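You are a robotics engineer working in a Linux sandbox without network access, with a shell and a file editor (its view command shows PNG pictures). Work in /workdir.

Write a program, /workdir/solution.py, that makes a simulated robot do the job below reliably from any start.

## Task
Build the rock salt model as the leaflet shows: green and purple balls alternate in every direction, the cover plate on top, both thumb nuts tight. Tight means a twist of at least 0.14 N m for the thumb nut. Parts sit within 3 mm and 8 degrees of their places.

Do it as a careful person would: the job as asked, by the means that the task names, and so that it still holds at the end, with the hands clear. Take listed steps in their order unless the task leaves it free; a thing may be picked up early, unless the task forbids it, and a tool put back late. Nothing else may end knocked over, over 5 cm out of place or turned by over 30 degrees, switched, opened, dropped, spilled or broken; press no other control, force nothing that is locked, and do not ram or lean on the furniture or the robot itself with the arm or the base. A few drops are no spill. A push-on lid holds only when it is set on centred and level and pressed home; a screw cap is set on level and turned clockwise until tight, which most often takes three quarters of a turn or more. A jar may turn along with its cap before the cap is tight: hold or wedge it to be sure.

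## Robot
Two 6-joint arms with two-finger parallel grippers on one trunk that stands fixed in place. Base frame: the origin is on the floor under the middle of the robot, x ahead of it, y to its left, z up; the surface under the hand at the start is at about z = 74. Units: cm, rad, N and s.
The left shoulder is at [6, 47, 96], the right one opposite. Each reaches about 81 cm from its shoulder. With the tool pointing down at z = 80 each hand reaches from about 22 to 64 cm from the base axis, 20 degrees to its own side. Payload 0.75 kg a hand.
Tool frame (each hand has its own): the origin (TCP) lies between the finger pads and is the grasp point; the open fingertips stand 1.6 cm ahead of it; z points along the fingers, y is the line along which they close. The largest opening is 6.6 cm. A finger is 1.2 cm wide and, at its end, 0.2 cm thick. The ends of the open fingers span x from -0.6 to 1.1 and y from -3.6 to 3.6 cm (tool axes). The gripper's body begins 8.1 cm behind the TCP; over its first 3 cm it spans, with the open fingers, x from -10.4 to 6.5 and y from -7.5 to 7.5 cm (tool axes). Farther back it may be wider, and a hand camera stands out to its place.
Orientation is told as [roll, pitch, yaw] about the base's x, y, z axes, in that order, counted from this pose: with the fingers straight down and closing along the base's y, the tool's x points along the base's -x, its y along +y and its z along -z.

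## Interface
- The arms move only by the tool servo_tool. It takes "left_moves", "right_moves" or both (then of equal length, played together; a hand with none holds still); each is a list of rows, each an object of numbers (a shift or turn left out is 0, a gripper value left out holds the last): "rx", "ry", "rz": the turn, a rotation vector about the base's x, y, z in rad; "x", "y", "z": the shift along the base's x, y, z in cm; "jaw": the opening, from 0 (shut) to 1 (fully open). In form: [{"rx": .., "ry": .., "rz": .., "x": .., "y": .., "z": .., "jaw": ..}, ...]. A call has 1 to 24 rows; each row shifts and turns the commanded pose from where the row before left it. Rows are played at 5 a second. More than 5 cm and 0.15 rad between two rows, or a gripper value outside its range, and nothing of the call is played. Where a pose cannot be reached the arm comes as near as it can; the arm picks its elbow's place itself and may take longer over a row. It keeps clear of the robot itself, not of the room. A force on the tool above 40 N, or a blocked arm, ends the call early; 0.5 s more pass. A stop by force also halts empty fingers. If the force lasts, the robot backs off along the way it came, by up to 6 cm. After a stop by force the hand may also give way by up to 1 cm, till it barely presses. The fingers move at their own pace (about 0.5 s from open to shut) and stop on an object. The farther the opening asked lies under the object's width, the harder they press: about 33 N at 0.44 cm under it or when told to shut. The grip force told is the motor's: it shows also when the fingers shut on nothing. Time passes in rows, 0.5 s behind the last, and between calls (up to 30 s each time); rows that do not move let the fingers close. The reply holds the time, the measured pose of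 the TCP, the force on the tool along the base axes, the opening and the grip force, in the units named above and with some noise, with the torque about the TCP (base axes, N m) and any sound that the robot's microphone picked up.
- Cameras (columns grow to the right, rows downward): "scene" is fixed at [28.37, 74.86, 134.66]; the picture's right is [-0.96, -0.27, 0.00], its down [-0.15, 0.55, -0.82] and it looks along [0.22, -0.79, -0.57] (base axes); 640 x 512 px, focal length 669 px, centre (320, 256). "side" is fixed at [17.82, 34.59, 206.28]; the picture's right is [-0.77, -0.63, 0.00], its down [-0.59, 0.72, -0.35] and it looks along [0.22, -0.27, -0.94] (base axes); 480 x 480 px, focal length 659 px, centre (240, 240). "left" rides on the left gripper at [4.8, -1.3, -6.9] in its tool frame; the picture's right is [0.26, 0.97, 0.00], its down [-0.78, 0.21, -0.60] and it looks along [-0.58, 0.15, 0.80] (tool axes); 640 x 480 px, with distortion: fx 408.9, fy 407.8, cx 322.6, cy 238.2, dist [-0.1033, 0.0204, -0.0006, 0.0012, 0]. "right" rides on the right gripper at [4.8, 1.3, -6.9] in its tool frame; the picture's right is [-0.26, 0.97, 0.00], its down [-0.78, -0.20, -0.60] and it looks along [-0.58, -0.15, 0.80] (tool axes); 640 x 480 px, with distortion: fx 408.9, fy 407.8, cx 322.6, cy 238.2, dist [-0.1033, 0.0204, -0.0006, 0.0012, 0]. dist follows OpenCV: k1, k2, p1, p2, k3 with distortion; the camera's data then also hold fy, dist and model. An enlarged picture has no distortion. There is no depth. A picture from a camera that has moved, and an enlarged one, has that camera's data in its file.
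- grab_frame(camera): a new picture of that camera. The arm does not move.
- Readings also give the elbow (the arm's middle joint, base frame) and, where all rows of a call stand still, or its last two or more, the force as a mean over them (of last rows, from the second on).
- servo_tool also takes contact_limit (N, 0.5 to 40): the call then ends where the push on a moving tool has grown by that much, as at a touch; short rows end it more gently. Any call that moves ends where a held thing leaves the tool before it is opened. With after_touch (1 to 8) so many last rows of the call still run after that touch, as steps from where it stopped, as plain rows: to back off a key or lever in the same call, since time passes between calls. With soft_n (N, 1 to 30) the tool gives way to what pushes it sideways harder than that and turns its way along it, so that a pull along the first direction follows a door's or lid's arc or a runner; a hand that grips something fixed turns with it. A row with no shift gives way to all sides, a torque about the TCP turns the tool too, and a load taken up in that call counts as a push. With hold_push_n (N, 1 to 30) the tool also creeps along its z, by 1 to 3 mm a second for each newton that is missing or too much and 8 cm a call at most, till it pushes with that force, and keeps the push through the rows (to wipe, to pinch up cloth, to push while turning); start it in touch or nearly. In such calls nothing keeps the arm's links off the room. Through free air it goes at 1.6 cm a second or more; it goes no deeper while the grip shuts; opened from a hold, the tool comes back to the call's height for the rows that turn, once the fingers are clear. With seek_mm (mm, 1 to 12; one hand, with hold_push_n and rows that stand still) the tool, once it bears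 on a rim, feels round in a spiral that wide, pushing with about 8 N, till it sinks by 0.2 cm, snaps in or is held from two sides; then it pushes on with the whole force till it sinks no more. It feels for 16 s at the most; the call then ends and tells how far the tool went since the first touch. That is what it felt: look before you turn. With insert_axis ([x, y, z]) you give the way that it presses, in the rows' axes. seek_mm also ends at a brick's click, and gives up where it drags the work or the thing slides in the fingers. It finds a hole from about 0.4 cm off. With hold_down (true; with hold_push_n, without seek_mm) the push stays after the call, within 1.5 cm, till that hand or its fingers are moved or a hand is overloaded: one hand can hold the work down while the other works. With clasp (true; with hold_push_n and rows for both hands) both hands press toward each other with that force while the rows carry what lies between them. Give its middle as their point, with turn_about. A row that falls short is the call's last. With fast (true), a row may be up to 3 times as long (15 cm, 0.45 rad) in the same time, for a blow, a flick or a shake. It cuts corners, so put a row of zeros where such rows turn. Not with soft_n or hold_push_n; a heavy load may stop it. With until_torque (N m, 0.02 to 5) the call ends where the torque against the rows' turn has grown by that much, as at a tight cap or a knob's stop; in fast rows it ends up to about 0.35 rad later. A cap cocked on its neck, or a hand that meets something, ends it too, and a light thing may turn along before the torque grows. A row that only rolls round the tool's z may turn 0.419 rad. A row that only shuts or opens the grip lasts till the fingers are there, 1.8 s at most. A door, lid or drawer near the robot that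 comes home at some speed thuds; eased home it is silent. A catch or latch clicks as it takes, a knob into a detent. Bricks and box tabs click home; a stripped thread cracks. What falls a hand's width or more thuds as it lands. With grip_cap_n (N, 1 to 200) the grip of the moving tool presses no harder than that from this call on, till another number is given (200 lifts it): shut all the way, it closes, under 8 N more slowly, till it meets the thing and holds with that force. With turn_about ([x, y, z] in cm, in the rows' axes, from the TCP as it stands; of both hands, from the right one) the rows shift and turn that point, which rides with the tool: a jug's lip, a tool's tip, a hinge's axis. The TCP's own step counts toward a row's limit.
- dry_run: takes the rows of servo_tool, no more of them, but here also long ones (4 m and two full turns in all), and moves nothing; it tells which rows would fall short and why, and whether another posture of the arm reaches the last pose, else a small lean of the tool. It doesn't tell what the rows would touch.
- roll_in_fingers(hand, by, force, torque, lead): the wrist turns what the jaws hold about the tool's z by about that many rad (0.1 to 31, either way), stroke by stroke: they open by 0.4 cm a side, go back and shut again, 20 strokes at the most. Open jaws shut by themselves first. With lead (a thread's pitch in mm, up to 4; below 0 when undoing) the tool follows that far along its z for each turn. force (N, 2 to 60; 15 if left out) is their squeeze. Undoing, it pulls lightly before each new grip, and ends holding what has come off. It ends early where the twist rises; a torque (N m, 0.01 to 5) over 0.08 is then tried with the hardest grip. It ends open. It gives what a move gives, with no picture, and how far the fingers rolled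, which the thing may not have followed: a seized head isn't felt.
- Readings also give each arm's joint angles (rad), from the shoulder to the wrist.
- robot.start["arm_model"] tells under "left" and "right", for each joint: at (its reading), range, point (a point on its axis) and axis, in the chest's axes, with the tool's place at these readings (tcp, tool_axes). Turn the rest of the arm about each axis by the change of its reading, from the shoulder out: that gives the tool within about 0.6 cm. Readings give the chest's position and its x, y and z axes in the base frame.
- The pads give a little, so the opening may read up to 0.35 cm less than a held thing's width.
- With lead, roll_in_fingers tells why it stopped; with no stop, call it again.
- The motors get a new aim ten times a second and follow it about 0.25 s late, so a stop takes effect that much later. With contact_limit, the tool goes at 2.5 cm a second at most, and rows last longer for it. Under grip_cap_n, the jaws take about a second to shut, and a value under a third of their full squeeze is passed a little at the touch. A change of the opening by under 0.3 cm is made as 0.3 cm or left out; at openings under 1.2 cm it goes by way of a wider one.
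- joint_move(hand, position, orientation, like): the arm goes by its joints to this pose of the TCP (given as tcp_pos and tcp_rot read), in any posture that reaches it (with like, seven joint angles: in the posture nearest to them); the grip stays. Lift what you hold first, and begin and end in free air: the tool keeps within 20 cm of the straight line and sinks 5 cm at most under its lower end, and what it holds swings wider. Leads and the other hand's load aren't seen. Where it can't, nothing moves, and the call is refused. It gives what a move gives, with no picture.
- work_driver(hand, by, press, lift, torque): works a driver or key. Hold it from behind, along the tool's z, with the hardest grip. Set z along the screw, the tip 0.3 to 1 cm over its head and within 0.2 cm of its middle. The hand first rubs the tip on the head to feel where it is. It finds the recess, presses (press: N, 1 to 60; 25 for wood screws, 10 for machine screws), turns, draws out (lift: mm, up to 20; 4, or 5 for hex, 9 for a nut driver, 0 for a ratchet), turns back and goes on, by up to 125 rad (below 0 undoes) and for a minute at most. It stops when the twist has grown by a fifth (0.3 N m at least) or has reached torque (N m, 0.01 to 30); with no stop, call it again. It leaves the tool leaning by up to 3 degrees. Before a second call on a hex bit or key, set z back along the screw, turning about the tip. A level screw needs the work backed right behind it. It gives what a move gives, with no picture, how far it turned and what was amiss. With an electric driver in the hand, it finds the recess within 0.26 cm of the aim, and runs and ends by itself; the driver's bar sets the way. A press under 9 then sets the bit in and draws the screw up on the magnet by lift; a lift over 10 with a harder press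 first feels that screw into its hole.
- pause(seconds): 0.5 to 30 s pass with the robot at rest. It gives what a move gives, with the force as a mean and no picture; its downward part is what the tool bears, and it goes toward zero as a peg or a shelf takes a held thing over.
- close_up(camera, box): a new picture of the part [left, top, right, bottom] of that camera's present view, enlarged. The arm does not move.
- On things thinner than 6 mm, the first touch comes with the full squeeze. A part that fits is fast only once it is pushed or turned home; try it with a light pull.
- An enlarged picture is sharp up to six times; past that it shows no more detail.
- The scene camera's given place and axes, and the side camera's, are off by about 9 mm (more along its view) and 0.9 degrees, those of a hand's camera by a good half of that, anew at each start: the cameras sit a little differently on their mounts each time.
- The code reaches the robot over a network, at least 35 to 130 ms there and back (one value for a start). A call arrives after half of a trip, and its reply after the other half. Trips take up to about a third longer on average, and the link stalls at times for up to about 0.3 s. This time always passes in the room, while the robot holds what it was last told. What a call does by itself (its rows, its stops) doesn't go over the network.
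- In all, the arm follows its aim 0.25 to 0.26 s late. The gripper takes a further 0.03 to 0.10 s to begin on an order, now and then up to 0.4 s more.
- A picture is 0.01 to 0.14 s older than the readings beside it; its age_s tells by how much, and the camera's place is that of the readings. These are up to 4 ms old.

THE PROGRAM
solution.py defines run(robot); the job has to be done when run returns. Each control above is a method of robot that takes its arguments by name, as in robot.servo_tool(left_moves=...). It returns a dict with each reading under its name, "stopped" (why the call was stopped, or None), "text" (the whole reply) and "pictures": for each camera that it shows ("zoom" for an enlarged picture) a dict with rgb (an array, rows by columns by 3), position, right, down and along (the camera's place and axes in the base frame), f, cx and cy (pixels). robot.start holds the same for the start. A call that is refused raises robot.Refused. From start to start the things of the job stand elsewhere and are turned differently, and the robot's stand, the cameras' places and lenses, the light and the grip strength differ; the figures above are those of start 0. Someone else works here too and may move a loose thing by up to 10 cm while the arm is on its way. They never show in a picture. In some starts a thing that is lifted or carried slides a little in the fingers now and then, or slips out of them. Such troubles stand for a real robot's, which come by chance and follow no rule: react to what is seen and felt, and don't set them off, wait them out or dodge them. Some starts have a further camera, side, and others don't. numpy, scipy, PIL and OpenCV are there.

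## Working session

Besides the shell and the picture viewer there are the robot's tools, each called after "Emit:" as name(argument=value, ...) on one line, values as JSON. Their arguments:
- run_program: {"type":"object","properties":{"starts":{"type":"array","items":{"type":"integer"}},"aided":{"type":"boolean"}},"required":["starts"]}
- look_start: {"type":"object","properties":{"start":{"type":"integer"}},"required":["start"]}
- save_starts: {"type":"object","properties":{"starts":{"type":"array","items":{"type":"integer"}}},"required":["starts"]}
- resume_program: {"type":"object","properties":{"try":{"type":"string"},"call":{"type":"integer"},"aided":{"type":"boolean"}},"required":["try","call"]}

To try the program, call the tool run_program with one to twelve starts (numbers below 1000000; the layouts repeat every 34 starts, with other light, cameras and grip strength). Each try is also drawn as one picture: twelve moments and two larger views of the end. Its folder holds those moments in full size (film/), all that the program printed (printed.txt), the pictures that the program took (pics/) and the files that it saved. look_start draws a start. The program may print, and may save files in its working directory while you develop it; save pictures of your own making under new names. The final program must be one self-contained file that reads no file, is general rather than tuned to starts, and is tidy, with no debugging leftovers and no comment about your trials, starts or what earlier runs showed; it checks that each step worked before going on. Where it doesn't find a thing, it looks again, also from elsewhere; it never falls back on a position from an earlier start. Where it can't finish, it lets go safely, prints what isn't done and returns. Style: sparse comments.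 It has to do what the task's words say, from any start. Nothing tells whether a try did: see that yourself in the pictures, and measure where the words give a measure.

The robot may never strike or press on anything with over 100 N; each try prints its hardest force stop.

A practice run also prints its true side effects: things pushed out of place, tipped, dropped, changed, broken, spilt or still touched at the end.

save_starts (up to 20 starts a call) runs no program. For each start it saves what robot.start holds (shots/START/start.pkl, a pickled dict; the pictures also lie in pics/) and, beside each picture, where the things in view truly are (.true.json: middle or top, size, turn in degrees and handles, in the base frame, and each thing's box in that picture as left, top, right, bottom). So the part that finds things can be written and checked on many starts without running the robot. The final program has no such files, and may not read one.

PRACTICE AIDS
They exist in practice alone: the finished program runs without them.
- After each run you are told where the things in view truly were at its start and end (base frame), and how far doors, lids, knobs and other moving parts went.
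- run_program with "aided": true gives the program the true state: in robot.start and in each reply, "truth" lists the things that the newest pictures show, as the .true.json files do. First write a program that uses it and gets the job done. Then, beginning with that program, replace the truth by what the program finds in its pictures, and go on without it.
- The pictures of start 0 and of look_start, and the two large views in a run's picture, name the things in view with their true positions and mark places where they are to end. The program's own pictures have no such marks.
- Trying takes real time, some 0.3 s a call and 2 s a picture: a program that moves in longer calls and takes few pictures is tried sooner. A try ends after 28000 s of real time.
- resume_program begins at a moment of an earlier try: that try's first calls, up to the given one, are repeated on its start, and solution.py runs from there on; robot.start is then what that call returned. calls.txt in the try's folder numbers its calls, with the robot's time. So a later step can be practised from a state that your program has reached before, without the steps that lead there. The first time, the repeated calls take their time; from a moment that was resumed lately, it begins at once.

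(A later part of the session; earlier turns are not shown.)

Emit:
run_program(starts=[418,419,420,421,422,423,424,425], aided=true)

```text
start 418: the program ran to its end; ended at 1196 s after 805 calls; force stops 0; side effects: none; picture: runs/053_start418/film.png
truly, at the start (base frame, cm): sodium ball middle [48.5, -21.4, 76.3], turned -92.0 degrees; sodium ball middle [42.1, -27.2, 76.3], turned -92.0 degrees; chloride ball middle [48.3, -27.4, 77.2], turned -92.0 degrees; chloride ball middle [48.7, -15.4, 77.2], turned -92.0 degrees; sodium ball middle [42.5, -15.2, 76.3], turned -92.0 degrees; sodium ball middle [50.6, 13.4, 76.3], turned -78.0 degrees; chloride ball middle [42.3, -21.2, 77.2], turned -92.0 degrees; chloride ball middle [49.4, 19.2, 77.2], turned -78.0 degrees; sodium ball middle [44.5, 12.1, 76.3], turned -78.0 degrees; sodium ball middle [43.3, 18.0, 76.3], turned -78.0 degrees; chloride ball middle [48.1, 25.1, 77.2], turned -78.0 degrees; chloride ball middle [42.1, 23.9, 77.2], turned -78.0 degrees; cover plate middle [64.1, -10.4, 76.0], turned -90.0 degrees; thumb nut middle [64.1, -4.0, 75.5], turned 90.0 degrees; thumb nut middle [64.0, -16.8, 75.5], turned 90.0 degrees; peg board middle [45.4, -21.3, 75.1], turned -92.0 degrees
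truly, at the end (base frame, cm): sodium ball middle [53.2, -0.6, 83.9], turned -56.0 degrees; sodium ball middle [53.2, -0.7, 77.8], turned -46.0 degrees; chloride ball middle [49.8, -0.7, 77.8], turned -46.0 degrees; chloride ball middle [49.8, -0.6, 83.9], turned -46.0 degrees; sodium ball middle [49.8, -0.6, 80.9], turned -60.0 degrees; sodium ball middle [53.2, 2.8, 80.9], turned -116.0 degrees; chloride ball middle [53.2, -0.6, 80.8], turned 94.0 degrees; chloride ball middle [49.9, 2.7, 80.8], turned -127.0 degrees; sodium ball middle [49.8, 2.7, 77.8], turned -128.0 degrees; sodium ball middle [49.8, 2.7, 83.9], turned 143.0 degrees; chloride ball middle [53.1, 2.7, 77.8], turned -125.0 degrees; chloride ball middle [53.1, 2.7, 83.9], turned -124.0 degrees; cover plate middle [51.5, 1.0, 86.3], turned 0.0 degrees; thumb nut middle [53.2, 2.7, 87.9], turned -56.0 degrees; thumb nut middle [49.8, -0.7, 87.9], turned 124.0 degrees; peg board middle [45.8, 19.1, 75.1], turned -79.0 degrees
The rock salt model is built.

start 419: the program ran to its end; ended at 1882 s after 1167 calls; force stops 18, the hardest at 64 N; side effects: none; picture: runs/053_start419/film.png
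truly, at the start (base frame, cm): sodium ball middle [49.5, -20.5, 76.3], turned -61.0 degrees; sodium ball middle [46.9, -28.8, 76.3], turned -61.0 degrees; chloride ball middle [52.4, -25.8, 77.2], turned -61.0 degrees; chloride ball middle [46.6, -15.3, 77.2], turned -61.0 degrees; sodium ball middle [41.2, -18.3, 76.3], turned -61.0 degrees; sodium ball middle [61.7, 15.9, 76.3], turned -72.0 degrees; chloride ball middle [44.0, -23.5, 77.2], turned -61.0 degrees; chloride ball middle [59.8, 21.6, 77.2], turned -72.0 degrees; sodium ball middle [55.8, 14.0, 76.3], turned -72.0 degrees; sodium ball middle [54.0, 19.7, 76.3], turned -72.0 degrees; chloride ball middle [58.0, 27.3, 77.2], turned -72.0 degrees; chloride ball middle [52.1, 25.4, 77.2], turned -72.0 degrees; cover plate middle [65.6, -18.7, 76.0], turned -94.0 degrees; thumb nut middle [66.1, -12.3, 75.5], turned 86.0 degrees; thumb nut middle [65.2, -25.1, 75.5], turned 86.0 degrees; peg board middle [46.8, -22.0, 75.1], turned -61.0 degrees
truly, at the end (base frame, cm): sodium ball middle [53.6, 6.9, 80.9], turned 31.0 degrees; sodium ball middle [56.8, 6.1, 83.9], turned 89.0 degrees; chloride ball middle [56.8, 6.1, 80.8], turned 59.0 degrees; chloride ball middle [53.6, 6.9, 83.9], turned 171.0 degrees; sodium ball middle [56.8, 6.0, 77.8], turned -5.0 degrees; sodium ball middle [54.4, 10.1, 83.9], turned -142.0 degrees; chloride ball middle [53.6, 6.8, 77.8], turned 11.0 degrees; chloride ball middle [54.4, 10.1, 80.9], turned -128.0 degrees; sodium ball middle [57.7, 9.3, 80.9], turned -107.0 degrees; sodium ball middle [54.4, 10.1, 77.8], turned 142.0 degrees; chloride ball middle [57.7, 9.3, 77.8], turned -133.0 degrees; chloride ball middle [57.6, 9.3, 83.9], turned -126.0 degrees; cover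 plate middle [55.4, 9.8, 87.0], turned -58.0 degrees; thumb nut middle [60.8, 0.3, 74.7], turned 81.0 degrees; thumb nut middle [29.6, -16.7, 74.7], turned 69.0 degrees; peg board middle [46.7, -21.8, 75.1], turned -61.0 degrees
Not done: 2 thumb nuts not tight. Reason: no thumb nut can be found within reach and set on its rod.

start 420: the program ran to its end; ended at 2237 s after 1437 calls; force stops 0; side effects: none; picture: runs/053_start420/film.png
truly, at the start (base frame, cm): sodium ball middle [45.9, -19.0, 76.3], turned -92.0 degrees; sodium ball middle [39.6, -24.8, 76.3], turned -92.0 degrees; chloride ball middle [45.8, -25.0, 77.2], turned -92.0 degrees; chloride ball middle [46.1, -13.0, 77.2], turned -92.0 degrees; sodium ball middle [39.9, -12.8, 76.3], turned -92.0 degrees; sodium ball middle [57.1, 16.3, 76.3], turned -98.0 degrees; chloride ball middle [39.7, -18.8, 77.2], turned -92.0 degrees; chloride ball middle [57.9, 22.3, 77.2], turned -98.0 degrees; sodium ball middle [50.9, 17.2, 76.3], turned -98.0 degrees; sodium ball middle [51.8, 23.2, 76.3], turned -98.0 degrees; chloride ball middle [58.8, 28.2, 77.2], turned -98.0 degrees; chloride ball middle [52.6, 29.1, 77.2], turned -98.0 degrees; cover plate middle [57.9, -16.1, 76.0], turned -109.0 degrees; thumb nut middle [60.0, -10.1, 75.5], turned 71.0 degrees; thumb nut middle [55.8, -22.2, 75.5], turned 71.0 degrees; peg board middle [42.8, -18.9, 75.1], turned -92.0 degrees
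truly, at the end (base frame, cm): sodium ball middle [53.1, -0.7, 77.8], turned -46.0 degrees; sodium ball middle [49.8, -0.7, 80.9], turned -45.0 degrees; chloride ball middle [49.9, -0.7, 77.8], turned -46.0 degrees; chloride ball middle [53.2, 2.7, 83.9], turned -98.0 degrees; sodium ball middle [53.2, -0.6, 83.9], turned 126.0 degrees; sodium ball middle [53.2, 2.7, 80.9], turned -147.0 degrees; chloride ball middle [53.2, -0.7, 80.8], turned -48.0 degrees; chloride ball middle [49.8, -0.7, 83.9], turned -145.0 degrees; sodium ball middle [49.8, 2.6, 77.8], turned -143.0 degrees; sodium ball middle [49.8, 2.7, 83.9], turned -76.0 degrees; chloride ball middle [49.9, 2.7, 80.8], turned -144.0 degrees; chloride ball middle [53.2, 2.7, 77.8], turned -143.0 degrees; cover plate middle [51.4, 1.0, 86.3], turned -90.0 degrees; thumb nut middle [53.2, 2.7, 87.9], turned -170.0 degrees; thumb nut middle [24.0, -3.6, 74.7], turned 130.0 degrees; peg board middle [42.7, -18.5, 75.1], turned -91.0 degrees
Not done: 1 thumb nuts not tight. Reason: no thumb nut can be found within reach and set on its rod.

start 421: the program ran to its end; ended at 612 s after 429 calls; force stops 0; side effects: none; picture: runs/053_start421/film.png
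truly, at the start (base frame, cm): sodium ball middle [49.6, -21.7, 76.3], turned -122.0 degrees; sodium ball middle [41.1, -23.5, 76.3], turned -122.0 degrees; chloride ball middle [46.3, -26.8, 77.2], turned -122.0 degrees; chloride ball middle [52.8, -16.7, 77.2], turned -122.0 degrees; sodium ball middle [47.5, -13.4, 76.3], turned -122.0 degrees; sodium ball middle [43.6, 13.6, 76.3], turned -97.0 degrees; chloride ball middle [44.3, -18.4, 77.2], turned -122.0 degrees; chloride ball middle [44.3, 19.6, 77.2], turned -97.0 degrees; sodium ball middle [37.4, 14.4, 76.3], turned -97.0 degrees; sodium ball middle [38.2, 20.4, 76.3], turned -97.0 degrees; chloride ball middle [45.1, 25.5, 77.2], turned -97.0 degrees; chloride ball middle [39.0, 26.3, 77.2], turned -97.0 degrees; cover plate middle [64.1, -18.8, 76.0], turned -79.0 degrees; thumb nut middle [62.9, -12.6, 75.5], turned 101.0 degrees; thumb nut middle [65.3, -25.1, 75.5], turned 101.0 degrees; wash bottle middle [47.5, -40.0, 78.2], turned -99.0 degrees
truly, at the end (base frame, cm): sodium ball middle [53.2, -0.7, 77.8], turned -80.0 degrees; sodium ball middle [24.7, -31.9, 75.2], turned -66.0 degrees; chloride ball middle [45.9, -27.1, 77.2], turned -121.0 degrees; chloride ball middle [53.2, -0.7, 80.9], turned -78.0 degrees; sodium ball middle [49.9, -0.7, 80.9], turned -75.0 degrees; sodium ball middle [49.8, 2.7, 83.9], turned -142.0 degrees; chloride ball middle [49.8, -0.7, 77.8], turned -74.0 degrees; chloride ball middle [49.9, 2.7, 80.8], turned -143.0 degrees; sodium ball middle [53.1, 2.7, 80.9], turned -140.0 degrees; sodium ball middle [49.8, 2.6, 77.8], turned -142.0 degrees; chloride ball middle [53.2, 2.6, 77.8], turned -151.0 degrees; chloride ball middle [22.7, 37.0, 76.0], turned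 -64.0 degrees; cover plate middle [64.1, -18.8, 76.0], turned -79.0 degrees; thumb nut middle [62.9, -12.6, 75.5], turned 101.0 degrees; thumb nut middle [65.3, -25.1, 75.5], turned 101.0 degrees; peg board middle [41.0, 20.4, 75.1], turned -97.0 degrees
Not done: 3 balls not on their rods, 1 cover plate not on top, 2 thumb nuts not tight. Reason: no purple ball can be found within reach and set on its rod.

start 422: the program ran to its end; ended at 1131 s after 751 calls; force stops 0; side effects: none; picture: runs/053_start422/film.png
truly, at the start (base frame, cm): sodium ball middle [50.4, -20.9, 76.3], turned -89.0 degrees; sodium ball middle [44.3, -26.9, 76.3], turned -89.0 degrees; chloride ball middle [50.5, -26.9, 77.2], turned -89.0 degrees; chloride ball middle [50.3, -14.9, 77.2], turned -89.0 degrees; sodium ball middle [44.1, -14.9, 76.3], turned -89.0 degrees; sodium ball middle [49.7, 18.6, 76.3], turned -112.0 degrees; chloride ball middle [44.2, -20.9, 77.2], turned -89.0 degrees; chloride ball middle [52.0, 24.2, 77.2], turned -112.0 degrees; sodium ball middle [44.0, 21.0, 76.3], turned -112.0 degrees; sodium ball middle [46.2, 26.5, 76.3], turned -112.0 degrees; chloride ball middle [54.2, 29.8, 77.2], turned -112.0 degrees; chloride ball middle [48.5, 32.1, 77.2], turned -112.0 degrees; cover plate middle [63.8, -21.7, 76.0], turned -75.0 degrees; thumb nut middle [62.2, -15.5, 75.5], turned 105.0 degrees; thumb nut middle [65.5, -27.8, 75.5], turned 105.0 degrees; peg board middle [47.3, -20.9, 75.1], turned -89.0 degrees
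truly, at the end (base frame, cm): sodium ball middle [53.2, -0.9, 77.8], turned 68.0 degrees; sodium ball middle [47.6, -21.4, 76.4], turned -85.0 degrees; chloride ball middle [53.3, -0.9, 80.9], turned -36.0 degrees; chloride ball middle [50.0, -0.8, 77.8], turned -46.0 degrees; sodium ball middle [49.9, -0.8, 80.9], turned -77.0 degrees; sodium ball middle [53.3, 2.4, 80.9], turned -159.0 degrees; chloride ball middle [43.8, -20.9, 77.2], turned -90.0 degrees; chloride ball middle [50.0, 2.6, 80.9], turned -157.0 degrees; sodium ball middle [50.0, 2.5, 77.8], turned -160.0 degrees; sodium ball middle [38.0, 29.2, 75.1], turned -162.0 degrees; chloride ball middle [54.1, 29.9, 77.2], turned -112.0 degrees; chloride ball middle [53.3, 2.4, 77.8], turned -170.0 degrees; cover plate middle [63.8, -21.7, 76.0], turned -75.0 degrees; thumb nut middle [62.2, -15.5, 75.5], turned 105.0 degrees; thumb nut middle [65.5, -27.8, 75.5], turned 105.0 degrees; peg board middle [48.9, 25.6, 75.1], turned -113.0 degrees
Not done: 4 balls not on their rods, 1 cover plate not on top, 2 thumb nuts not tight. Reason: no purple ball can be found within reach and set on its rod.

start 423: the program ran to its end; ended at 2010 s after 1282 calls; force stops 0; side effects: none; picture: runs/053_start423/film.png
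truly, at the start (base frame, cm): sodium ball middle [53.1, -24.1, 76.3], turned -128.0 degrees; sodium ball middle [44.5, -25.1, 76.3], turned -128.0 degrees; chloride ball middle [49.5, -28.9, 77.2], turned -128.0 degrees; chloride ball middle [56.8, -19.4, 77.2], turned -128.0 degrees; sodium ball middle [51.8, -15.6, 76.3], turned -128.0 degrees; sodium ball middle [43.3, 15.3, 76.3], turned -96.0 degrees; chloride ball middle [48.2, -20.3, 77.2], turned -128.0 degrees; chloride ball middle [44.0, 21.3, 77.2], turned -96.0 degrees; sodium ball middle [37.2, 15.9, 76.3], turned -96.0 degrees; sodium ball middle [37.8, 21.9, 76.3], turned -96.0 degrees; chloride ball middle [44.6, 27.2, 77.2], turned -96.0 degrees; chloride ball middle [38.4, 27.9, 77.2], turned -96.0 degrees; cover plate middle [66.3, -16.0, 76.0], turned -93.0 degrees; thumb nut middle [66.6, -9.6, 75.5], turned 87.0 degrees; thumb nut middle [66.0, -22.4, 75.5], turned 87.0 degrees; peg board middle [40.9, 21.6, 75.1], turned -96.0 degrees
truly, at the end (base frame, cm): sodium ball middle [50.3, -0.3, 80.9], turned -81.0 degrees; sodium ball middle [24.8, -7.7, 75.1], turned 49.0 degrees; chloride ball middle [50.3, -0.2, 77.8], turned 24.0 degrees; chloride ball middle [55.5, -19.3, 77.2], turned -126.0 degrees; sodium ball middle [50.0, 3.0, 83.9], turned -78.0 degrees; sodium ball middle [53.3, 3.4, 80.9], turned -137.0 degrees; chloride ball middle [53.6, 0.0, 80.9], turned -71.0 degrees; chloride ball middle [43.9, 21.5, 77.2], turned -97.0 degrees; sodium ball middle [53.6, 0.1, 77.8], turned -134.0 degrees; sodium ball middle [50.0, 3.0, 77.8], turned -136.0 degrees; chloride ball middle [50.0, 3.1, 80.8], turned -133.0 degrees; chloride ball middle [53.3, 3.4, 77.8], turned -177.0 degrees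; cover plate middle [66.3, -16.0, 76.0], turned -93.0 degrees; thumb nut middle [66.6, -9.6, 75.5], turned 87.0 degrees; thumb nut middle [66.0, -22.4, 75.5], turned 87.0 degrees; peg board middle [40.9, 21.9, 75.1], turned -97.0 degrees
Not done: 3 balls not on their rods, 1 cover plate not on top, 2 thumb nuts not tight. Reason: no purple ball can be found within reach and set on its rod.

start 424: the program ran to its end; ended at 1108 s after 718 calls; force stops 0; side effects: salt nut on the floor; picture: runs/053_start424/film.png
truly, at the start (base frame, cm): sodium ball middle [49.1, -17.0, 76.3], turned -66.0 degrees; sodium ball middle [45.9, -25.0, 76.3], turned -66.0 degrees; chloride ball middle [51.6, -22.5, 77.2], turned -66.0 degrees; chloride ball middle [46.6, -11.5, 77.2], turned -66.0 degrees; sodium ball middle [41.0, -14.1, 76.3], turned -66.0 degrees; sodium ball middle [52.4, 15.0, 76.3], turned -95.0 degrees; chloride ball middle [43.4, -19.6, 77.2], turned -66.0 degrees; chloride ball middle [52.9, 21.0, 77.2], turned -95.0 degrees; sodium ball middle [46.2, 15.5, 76.3], turned -95.0 degrees; sodium ball middle [46.7, 21.5, 76.3], turned -95.0 degrees; chloride ball middle [53.4, 26.9, 77.2], turned -95.0 degrees; chloride ball middle [47.2, 27.5, 77.2], turned -95.0 degrees; cover plate middle [60.8, -15.2, 76.0], turned -88.0 degrees; thumb nut middle [60.6, -8.8, 75.5], turned 92.0 degrees; thumb nut middle [61.1, -21.6, 75.5], turned 92.0 degrees; peg board middle [49.8, 21.2, 75.1], turned -95.0 degrees
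truly, at the end (base frame, cm): sodium ball middle [53.2, -0.6, 83.9], turned -21.0 degrees; sodium ball middle [53.2, -0.7, 77.8], turned -25.0 degrees; chloride ball middle [53.2, -0.6, 80.8], turned -21.0 degrees; chloride ball middle [49.8, -0.6, 83.9], turned -17.0 degrees; sodium ball middle [49.8, -0.6, 80.9], turned 44.0 degrees; sodium ball middle [49.8, 2.7, 83.9], turned -131.0 degrees; chloride ball middle [49.8, -0.7, 77.8], turned -19.0 degrees; chloride ball middle [53.1, 2.7, 83.9], turned -138.0 degrees; sodium ball middle [53.2, 2.7, 80.9], turned -144.0 degrees; sodium ball middle [49.8, 2.7, 77.8], turned -138.0 degrees; chloride ball middle [49.8, 2.7, 80.8], turned -140.0 degrees; chloride ball middle [53.1, 2.7, 77.8], turned -131.0 degrees; cover plate middle [51.6, 1.1, 86.3], turned 0.0 degrees; thumb nut middle [53.2, 2.7, 87.9], turned 174.0 degrees; thumb nut middle [-122.0, 94.6, 1.0], turned 151.0 degrees; peg board middle [49.2, 21.7, 75.1], turned -95.0 degrees
Not done: 1 thumb nuts not tight. Reason: no thumb nut can be found within reach and set on its rod.

start 425: the program ran to its end; ended at 1628 s after 1071 calls; force stops 0; side effects: salt nut on the floor; picture: runs/053_start425/film.png
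truly, at the start (base frame, cm): sodium ball middle [48.7, -21.2, 76.3], turned -71.0 degrees; sodium ball middle [44.8, -28.9, 76.3], turned -71.0 degrees; chloride ball middle [50.7, -26.9, 77.2], turned -71.0 degrees; chloride ball middle [46.8, -15.5, 77.2], turned -71.0 degrees; sodium ball middle [40.9, -17.6, 76.3], turned -71.0 degrees; sodium ball middle [47.8, 20.2, 76.3], turned -59.0 degrees; chloride ball middle [42.9, -23.2, 77.2], turned -71.0 degrees; chloride ball middle [44.7, 25.4, 77.2], turned -59.0 degrees; sodium ball middle [42.5, 17.0, 76.3], turned -59.0 degrees; sodium ball middle [39.4, 22.2, 76.3], turned -59.0 degrees; chloride ball middle [41.6, 30.5, 77.2], turned -59.0 degrees; chloride ball middle [36.3, 27.3, 77.2], turned -59.0 degrees; cover plate middle [62.4, -16.7, 76.0], turned -85.0 degrees; thumb nut middle [61.8, -10.3, 75.5], turned 95.0 degrees; thumb nut middle [62.9, -23.0, 75.5], turned 95.0 degrees; peg board middle [45.8, -22.2, 75.1], turned -71.0 degrees
truly, at the end (base frame, cm): sodium ball middle [49.8, -0.6, 80.9], turned -13.0 degrees; sodium ball middle [53.2, -0.7, 83.9], turned 111.0 degrees; chloride ball middle [53.2, -0.7, 80.8], turned -15.0 degrees; chloride ball middle [49.8, -0.7, 83.9], turned -25.0 degrees; sodium ball middle [53.2, -0.7, 77.8], turned -121.0 degrees; sodium ball middle [49.8, 2.7, 83.9], turned -114.0 degrees; chloride ball middle [49.8, -0.7, 77.8], turned -22.0 degrees; chloride ball middle [49.8, 2.7, 80.8], turned -105.0 degrees; sodium ball middle [53.2, 2.7, 80.9], turned -103.0 degrees; sodium ball middle [49.9, 2.7, 77.8], turned -123.0 degrees; chloride ball middle [53.2, 2.7, 83.9], turned -113.0 degrees; chloride ball middle [53.1, 2.7, 77.8], turned -101.0 degrees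; cover plate middle [51.4, 1.0, 86.3], turned 0.0 degrees; thumb nut middle [53.2, 2.7, 87.9], turned 0.0 degrees; thumb nut middle [-71.0, -80.6, 1.1], turned 32.0 degrees; peg board middle [45.5, -22.5, 75.1], turned -71.0 degrees
Not done: 1 thumb nuts not tight. Reason: no thumb nut can be found within reach and set on its rod.
```

```bash
cd /workdir; ls; cat build.sh; wc -l src/*.py; ls runs | tail -30
```

```text
__pycache__
build.sh
dev
pics
runs
shots
solution.py
src
start0
#!/bin/bash
# usage: build.sh [dev files...]
cd /workdir; cat src/*.py "$@" > solution.py; python3 -m py_compile solution.py && echo built $(wc -l < solution.py) lines
  249 src/10_arm.py
   74 src/20_view.py
  239 src/25_things.py
   86 src/30_balls.py
  308 src/40_hand.py
  663 src/50_job.py
 1619 total
050_start314
050_start320
050_start323
050_start326
051_start400
051_start401
051_start402
051_start403
051_start404
051_start405
051_start406
051_start407
051_start408
051_start409
051_start410
051_start411
052_start412
052_start413
052_start414
052_start415
052_start416
052_start417
053_start418
053_start419
053_start420
053_start421
053_start422
053_start423
053_start424
053_start425
```

```bash
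cd /workdir; cat src/10_arm.py src/20_view.py
```

```text
"""Builds the rock salt model: twelve balls, the cover plate and two thumb nuts. Units: cm, rad, N."""
import contextlib
import itertools

import cv2
import numpy as np
from scipy.spatial.transform import Rotation

DEG = np.pi / 180
UP = np.array([0., 0., 1.])
TOOL_DOWN = np.diag([-1., 1., -1.])
MAX_GAP = 6.6


class Failed(Exception):
    pass


def unit(v):
    v = np.asarray(v, float)
    return v / (np.linalg.norm(v, axis=-1, keepdims=True) + 1e-12)


def norm(v):
    return np.linalg.norm(v, axis=-1)


def rot(vector):
    return Rotation.from_rotvec(vector).as_matrix()


def rotvec(matrix):
    return Rotation.from_matrix(matrix).as_rotvec()


def wrap(angle, period=2 * np.pi):
    return (angle + period / 2) % period - period / 2


def heading(azimuth):
    return np.array([np.cos(azimuth), np.sin(azimuth), 0.])


def azimuth_of(v):
    return np.arctan2(v[1], v[0])


def attitude(azimuth, tilt):
    """Tool axes with a level closing line and the fingers leaning from straight down toward azimuth."""
    return rot(UP * azimuth) @ rot([0, -tilt, 0]) @ TOOL_DOWN


def eased(count):
    """Shares of a way that is begun and ended gently."""
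    return (1 - np.cos(np.linspace(0, np.pi, count + 1)[1:])) / 2


def apply(matrix, vector):
    return (matrix @ vector[..., None])[..., 0]


def solve(residuals, x, robust, rounds=12):
    """Least squares in which the first `robust` residuals may be outliers."""
    for turn in range(rounds):
        r = residuals(x)
        J = np.array([residuals(x + step) - r for step in np.eye(len(x)) * 1e-5]).T / 1e-5
        weights = np.ones(len(r))
        scale = max(1.5, 2 * np.median(np.abs(r[:robust]))) * max(1, 4 - turn)
        weights[:robust] = 1 / (1 + (r[:robust] / scale) ** 2)
        step = np.linalg.solve(J.T @ (J * weights[:, None]), J.T @ (weights * r))
        x = x - step
        if turn > 2 and np.abs(J @ step).max() < .05:
            break
    return x


class Arm:
    """One arm. Poses are true ones: the joint readings corrected by the calibration `cal`."""

    JOINTS = [0, 1, 3, 4, 5, 6]
    SLACK = np.array([4.5, 14, 8, 3.5, 2.5, 3.5]) * 1e-3
    RUN_UP = np.array([5, 8, 9, 12, 12, 14]) * 1e-3
    # joint offsets, sag of three joints, shift and lean of the base, shift and turn of the camera
    CAL_SIGMA = np.r_[[.03] * 3, [.05] * 3, .012, .006, .004, [.3] * 3, [.003] * 2, [.6] * 3, [.008] * 3]

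    def __init__(self, robot, side):
        self.robot, self.side = robot, side
        start = robot.start
        model = start["arm_model"][side]
        chest, origin = np.array(start["chest axes"]).T, np.array(start["chest position"])
        self.zero = np.array(model["at"])[self.JOINTS]
        self.axes = unit(np.array(model["axis"])[self.JOINTS] @ chest.T)
        self.points = np.array(model["point"])[self.JOINTS] @ chest.T + origin
        self.home = chest @ model["tcp"] + origin, rot(rotvec(chest @ np.array(model["tool_axes"]).T))
        self.shoulder = self.points[1]
        self.sign = np.sign(self.shoulder[1])
        self.cal = np.zeros(len(self.CAL_SIGMA))
        self.drag = np.zeros(6)
        self.read(start)
        self.goal = self.q
        camera = View(start["pictures"][side])
        p, R = self.forward(self.q)
        self.mount = R.T @ (camera.p - p), R.T @ camera.R

    def forward(self, q, jacobian=False):
        q = np.asarray(q, float)
        R, t = np.eye(3), np.zeros(3)
        axes, points = [], []
        for i, (axis, point) in enumerate(zip(self.axes, self.points)):
            axes.append(R @ axis)
            points.append(R @ point + t)
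            turn = rot((q[..., i] - self.zero[i])[..., None] * axis)
            t = t + apply(R, point - turn @ point)
            R = R @ turn
        p, R = R @ self.home[0] + t, R @ self.home[1]
        if not jacobian:
            return p, R
        return p, R, np.r_[np.cross(axes, p - np.array(points)).T, np.array(axes).T]

    def true(self, q, cal=None):
        cal = self.cal if cal is None else cal
        q = np.asarray(q, float)
        pitch = np.cumsum(q[..., [1, 2, 4]], axis=-1)
        sag = np.zeros_like(q)
        sag[..., 4] = np.cos(pitch[..., 2] - 1.57)
        sag[..., 2] = .8 * np.cos(pitch[..., 1] - 1.57) + .3 * sag[..., 4]
        sag[..., 1] = .5 * np.sin(pitch[..., 0] + .2) + .6 * sag[..., 2]
        p, R = self.forward(q + cal[:6] + sag * [0, cal[6], cal[7], 0, cal[8], 0])
        lean = rot(np.r_[cal[12:14], 0])
        return (p - self.shoulder) @ lean.T + self.shoulder + cal[9:12], lean @ R

    def eye(self, cal=None):
        """The hand camera's place and axes in the tool frame."""
        cal = self.cal if cal is None else cal
        return self.mount[0] + cal[14:17], self.mount[1] @ rot(cal[17:20])

    def inverse(self, p, R, q=None, model=None):
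        q = np.array(self.q if q is None else q)
        for _ in range(40):
            at, axes = (model or self.true)(q)
            J = self.forward(q, True)[2] * np.array([1, 1, 1, 20, 20, 20])[:, None]
            miss = np.r_[p - at, 20 * rotvec(R @ axes.T)]
            if norm(miss) < 2e-3:
                break
            step = np.linalg.solve(J.T @ J + .02 * np.eye(6), J.T @ miss)
            q += step * min(1, .3 / (np.abs(step).max() + 1e-12))
        return q

    def stretch(self, p, R):
        return norm(p - 20 * R[:, 2] - self.shoulder)

    def within_reach(self, p, R):
        while self.stretch(p, R) > 58:
            p = p + .3 * unit(self.shoulder - p + 20 * R[:, 2])
        return p

    def bearing(self, p):
        return azimuth_of(p - self.shoulder)

    def read(self, reply):
        side = self.side
        self.reply = reply
        R = Rotation.from_euler("xyz", reply[side + "_tcp_rot"]).as_matrix() @ TOOL_DOWN
        joints = np.array(reply[side + "_joint angles"])[self.JOINTS]
        self.q = self.inverse(np.array(reply[side + "_tcp_pos"]), R, joints, self.forward)
        self.gap = reply[side + "_finger_gap"]
        self.force, self.torque = np.array(reply[side + "_contact_force"]), np.array(reply[side + "_ft_torque"])

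    def pose(self):
        return self.true(self.q)

    def learn(self, share):
        """Has the next move make up for this share of the last one's miss."""
        self.goal = self.goal + share * (self.q - self.goal)

    def follow(self, path, gap=None, hold=False, learn=1.):
        """Moves along the joint readings `path`, each aim ahead by its joint's dead band. Returns why it stopped."""
        self.learn(learn)
        aims, last = [self.goal + self.drag], self.goal
        for q in path:
            moves = (np.abs(q - last) > 1.5e-3) & (not hold)
            self.drag = np.where(moves, np.sign(q - last) * self.SLACK, self.drag)
            last = np.where(moves, q, last)
            aims.append(q + self.drag)
        self.goal = path[-1]
        p, R = self.forward(np.array(aims))
        rows = []
        for i in range(len(path)):
            step = np.r_[p[i + 1] - p[i], rotvec(R[i + 1] @ R[i].T)]
            parts = int(max(norm(step[:3]) / 4.9, norm(step[3:]) / .147)) + 1
            rows += [dict(zip(("x", "y", "z", "rx", "ry", "rz"), (step / parts).tolist())) for _ in range(parts)]
        if gap is not None:
            rows[0]["jaw"] = float(np.clip(gap / MAX_GAP, 0, 1))
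        for i in range(0, len(rows), 24):
            self.read(self.robot.servo_tool(**{self.side + "_moves": rows[i:i + 24]}))
            if self.reply["stopped"]:
                self.goal, self.drag = self.q, np.zeros(6)
                return self.reply["stopped"]

    def jaws(self, gap, force=None):
        options = {"grip_cap_n": force} if force else {}
        rows = [{"jaw": float(np.clip(gap / MAX_GAP, 0, 1))}]
        self.read(self.robot.servo_tool(**{self.side + "_moves": rows}, **options))

    def posture(self, p, R):
        """Joint readings for a pose, with the wrist bent forward."""
        azimuth = self.bearing(p - 20 * R[:, 2])
        waist = self.zero[0] + self.axes[0, 2] * (azimuth - self.bearing(self.home[0]))
        wrist = self.inverse(p - 20 * R[:, 2] - 20 * UP, attitude(azimuth, 0), [waist, .5, 1.6, 0, 1, 0])
        forearm = self.true(wrist * [1, 1, 1, 0, 0, 0])[1]
        bend = forearm.T @ R[:, 2]
        roll = np.arctan2(-bend[1], bend[0]) * np.sign(self.axes[3] @ (self.points[4] - self.points[2]))
        q = self.inverse(p, R, np.r_[wrist[:3], -roll, np.arccos(min(bend[2], 1)), roll])
        q[[3, 5]] = wrap(q[[3, 5]])
        return q

    def line(self, p, R, start=None, pace=3.):
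        """Joint readings along a straight move that eases in and out. The wrist's joints turn evenly."""
        q = first = self.q if start is None else start
        last = self.posture(p, R)
        p0, R0 = self.true(first)
        rows = max(norm(p - p0) / pace, norm(rotvec(R @ R0.T)) / .13, np.abs(last - first).max() / .2)
        path = []
        for t in eased(int(1.4 * rows) + 2):
            q = first + t * (last - first)
            for _ in range(3):
                J = self.forward(q, True)[2][:3, :3]
                q[:3] += np.linalg.solve(J.T @ J + .1 * np.eye(3), J.T @ (p0 + t * (p - p0) - self.true(q)[0]))
            path.append(q)
        return path

    def move(self, p, R=None, pace=3.):
        R = self.pose()[1] if R is None else R
        return self.follow(self.line(self.within_reach(p, R), R, pace=pace))

    def line_up(self, grip, goal, R, tolerance, tries=8):
        """Brings the tool's point `grip` to `goal`, every joint arriving the way it goes on when the tool sinks."""
        q = self.posture(goal - R @ grip, R)
        way = np.where(self.posture(goal - R @ grip - UP, R) - q > -1e-3, 1, -1)
        for attempt in range(tries):
            run_up = [q - way * self.RUN_UP * share for share in (1, 1, 1, .6, .25, 0)]
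            self.follow(run_up, learn=(1, .8, .5)[min(attempt, 2)])
            p, axes = self.pose()
            if norm((p + axes @ grip - goal) * [1, 1, .4]) < tolerance:
                break

    def sink(self, depth, pace=.6):
        p, R = self.pose()
        return self.follow(self.line(p - UP * depth, R, pace=pace), hold=True)


class View:
    """A picture with its camera's lens, place `p` and axes `R`."""

    def __init__(self, picture):
        self.image = np.asarray(picture["rgb"], np.float32)
        self.height, self.width = self.image.shape[:2]
        self.f = picture["f"]
        self.lens = np.array([[self.f, 0, picture["cx"] - .5],
                              [0, picture.get("fy", self.f), picture["cy"] - .5], [0, 0, 1]])
        self.dist = np.array(picture.get("dist", np.zeros(5)), float)
        self.p = np.array(picture["position"], float)
        self.R = rot(rotvec(np.c_[picture["right"], picture["down"], picture["along"]]))

    def rays(self, pixels):
        flat = cv2.undistortPointsIter(np.asarray(pixels, float).reshape(-1, 1, 2), self.lens, self.dist,
                                       None, None, (3, 20, 1e-7)).reshape(-1, 2)
        return unit(np.c_[flat, np.ones(len(flat))])

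    def pixels(self, local):
        """Pixels of points in the camera's frame."""
        depth = np.maximum(local[..., 2], 1e-3)
        x, y = local[..., 0] / depth, local[..., 1] / depth
        k1, k2, p1, p2, k3 = self.dist
        r = np.minimum(x * x + y * y, 2.)
        gain = 1 + r * (k1 + r * (k2 + r * k3))
        u = x * gain + 2 * p1 * x * y + p2 * (r + 2 * x * x)
        v = y * gain + p1 * (r + 2 * y * y) + 2 * p2 * x * y
        return np.stack([self.lens[0, 0] * u + self.lens[0, 2], self.lens[1, 1] * v + self.lens[1, 2]], -1)

    def local(self, points):
        return (np.asarray(points, float) - self.p) @ self.R

    def project(self, points):
        return self.pixels(self.local(points))

    def inside(self, pixels, margin=2):
        u, v = pixels[..., 0], pixels[..., 1]
        return (u > margin) & (v > margin) & (u < self.width - 1 - margin) & (v < self.height - 1 - margin)

    def sample(self, pixels, image=None):
        image = self.image if image is None else image
        grid = np.clip(pixels, -9, 9999).astype(np.float32).reshape(-1, pixels.shape[-2], 2)
        values = cv2.remap(image, grid, None, cv2.INTER_LINEAR, borderMode=cv2.BORDER_REPLICATE)
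        return values.reshape(pixels.shape[:-1] + image.shape[2:])

    def across(self, local, tangents):
        """Pixels of edge points and the direction across each edge."""
        pixels = self.pixels(local)
        along = unit(self.pixels(local + .01 * tangents) - pixels)
        return pixels, along[..., ::-1] * [-1, 1]

    def step(self, pixels, normals, width):
        """Change of the log colour across edges."""
        return np.log((self.sample(pixels + width * normals) + 15) / (self.sample(pixels - width * normals) + 15))

    def snap(self, pixels, normals, reach, rising=False):
        """How far along its normal the strongest edge lies from each pixel, and whether there is one."""
        offsets = np.arange(-reach - 1.5, reach + 1.51, .5)
        lines = pixels + offsets[:, None, None] * normals
        profile = sum(self.sample(lines + k * normals[:, ::-1] * [1, -1]) for k in (-1, 0, 1)) / 3
        slope = profile[2:] - profile[:-2]
        slope = np.maximum(slope.mean(-1), 0) if rising else norm(slope) / 1.7
        offsets = offsets[1:-1, None]
        best = (slope * (1 - .4 * (offsets / (reach + 1)) ** 2)).argmax(0)
        peak = slope[best, np.arange(len(best))]
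        weights = np.maximum(slope - .6 * peak, 0) * (np.abs(offsets - offsets[best, 0]) <= 2)
        shift = (weights * offsets).sum(0) / (weights.sum(0) + 1e-9)
        return shift, (peak > 2.5) & (np.abs(shift) < reach) & self.inside(lines[0]) & self.inside(lines[-1])

    def planes(self, pixels, normals):
        """Normals of the planes through the camera that hold the edges at these pixels."""
        return unit(np.cross(self.rays(pixels), self.rays(pixels + normals[:, ::-1] * [1, -1])))
```

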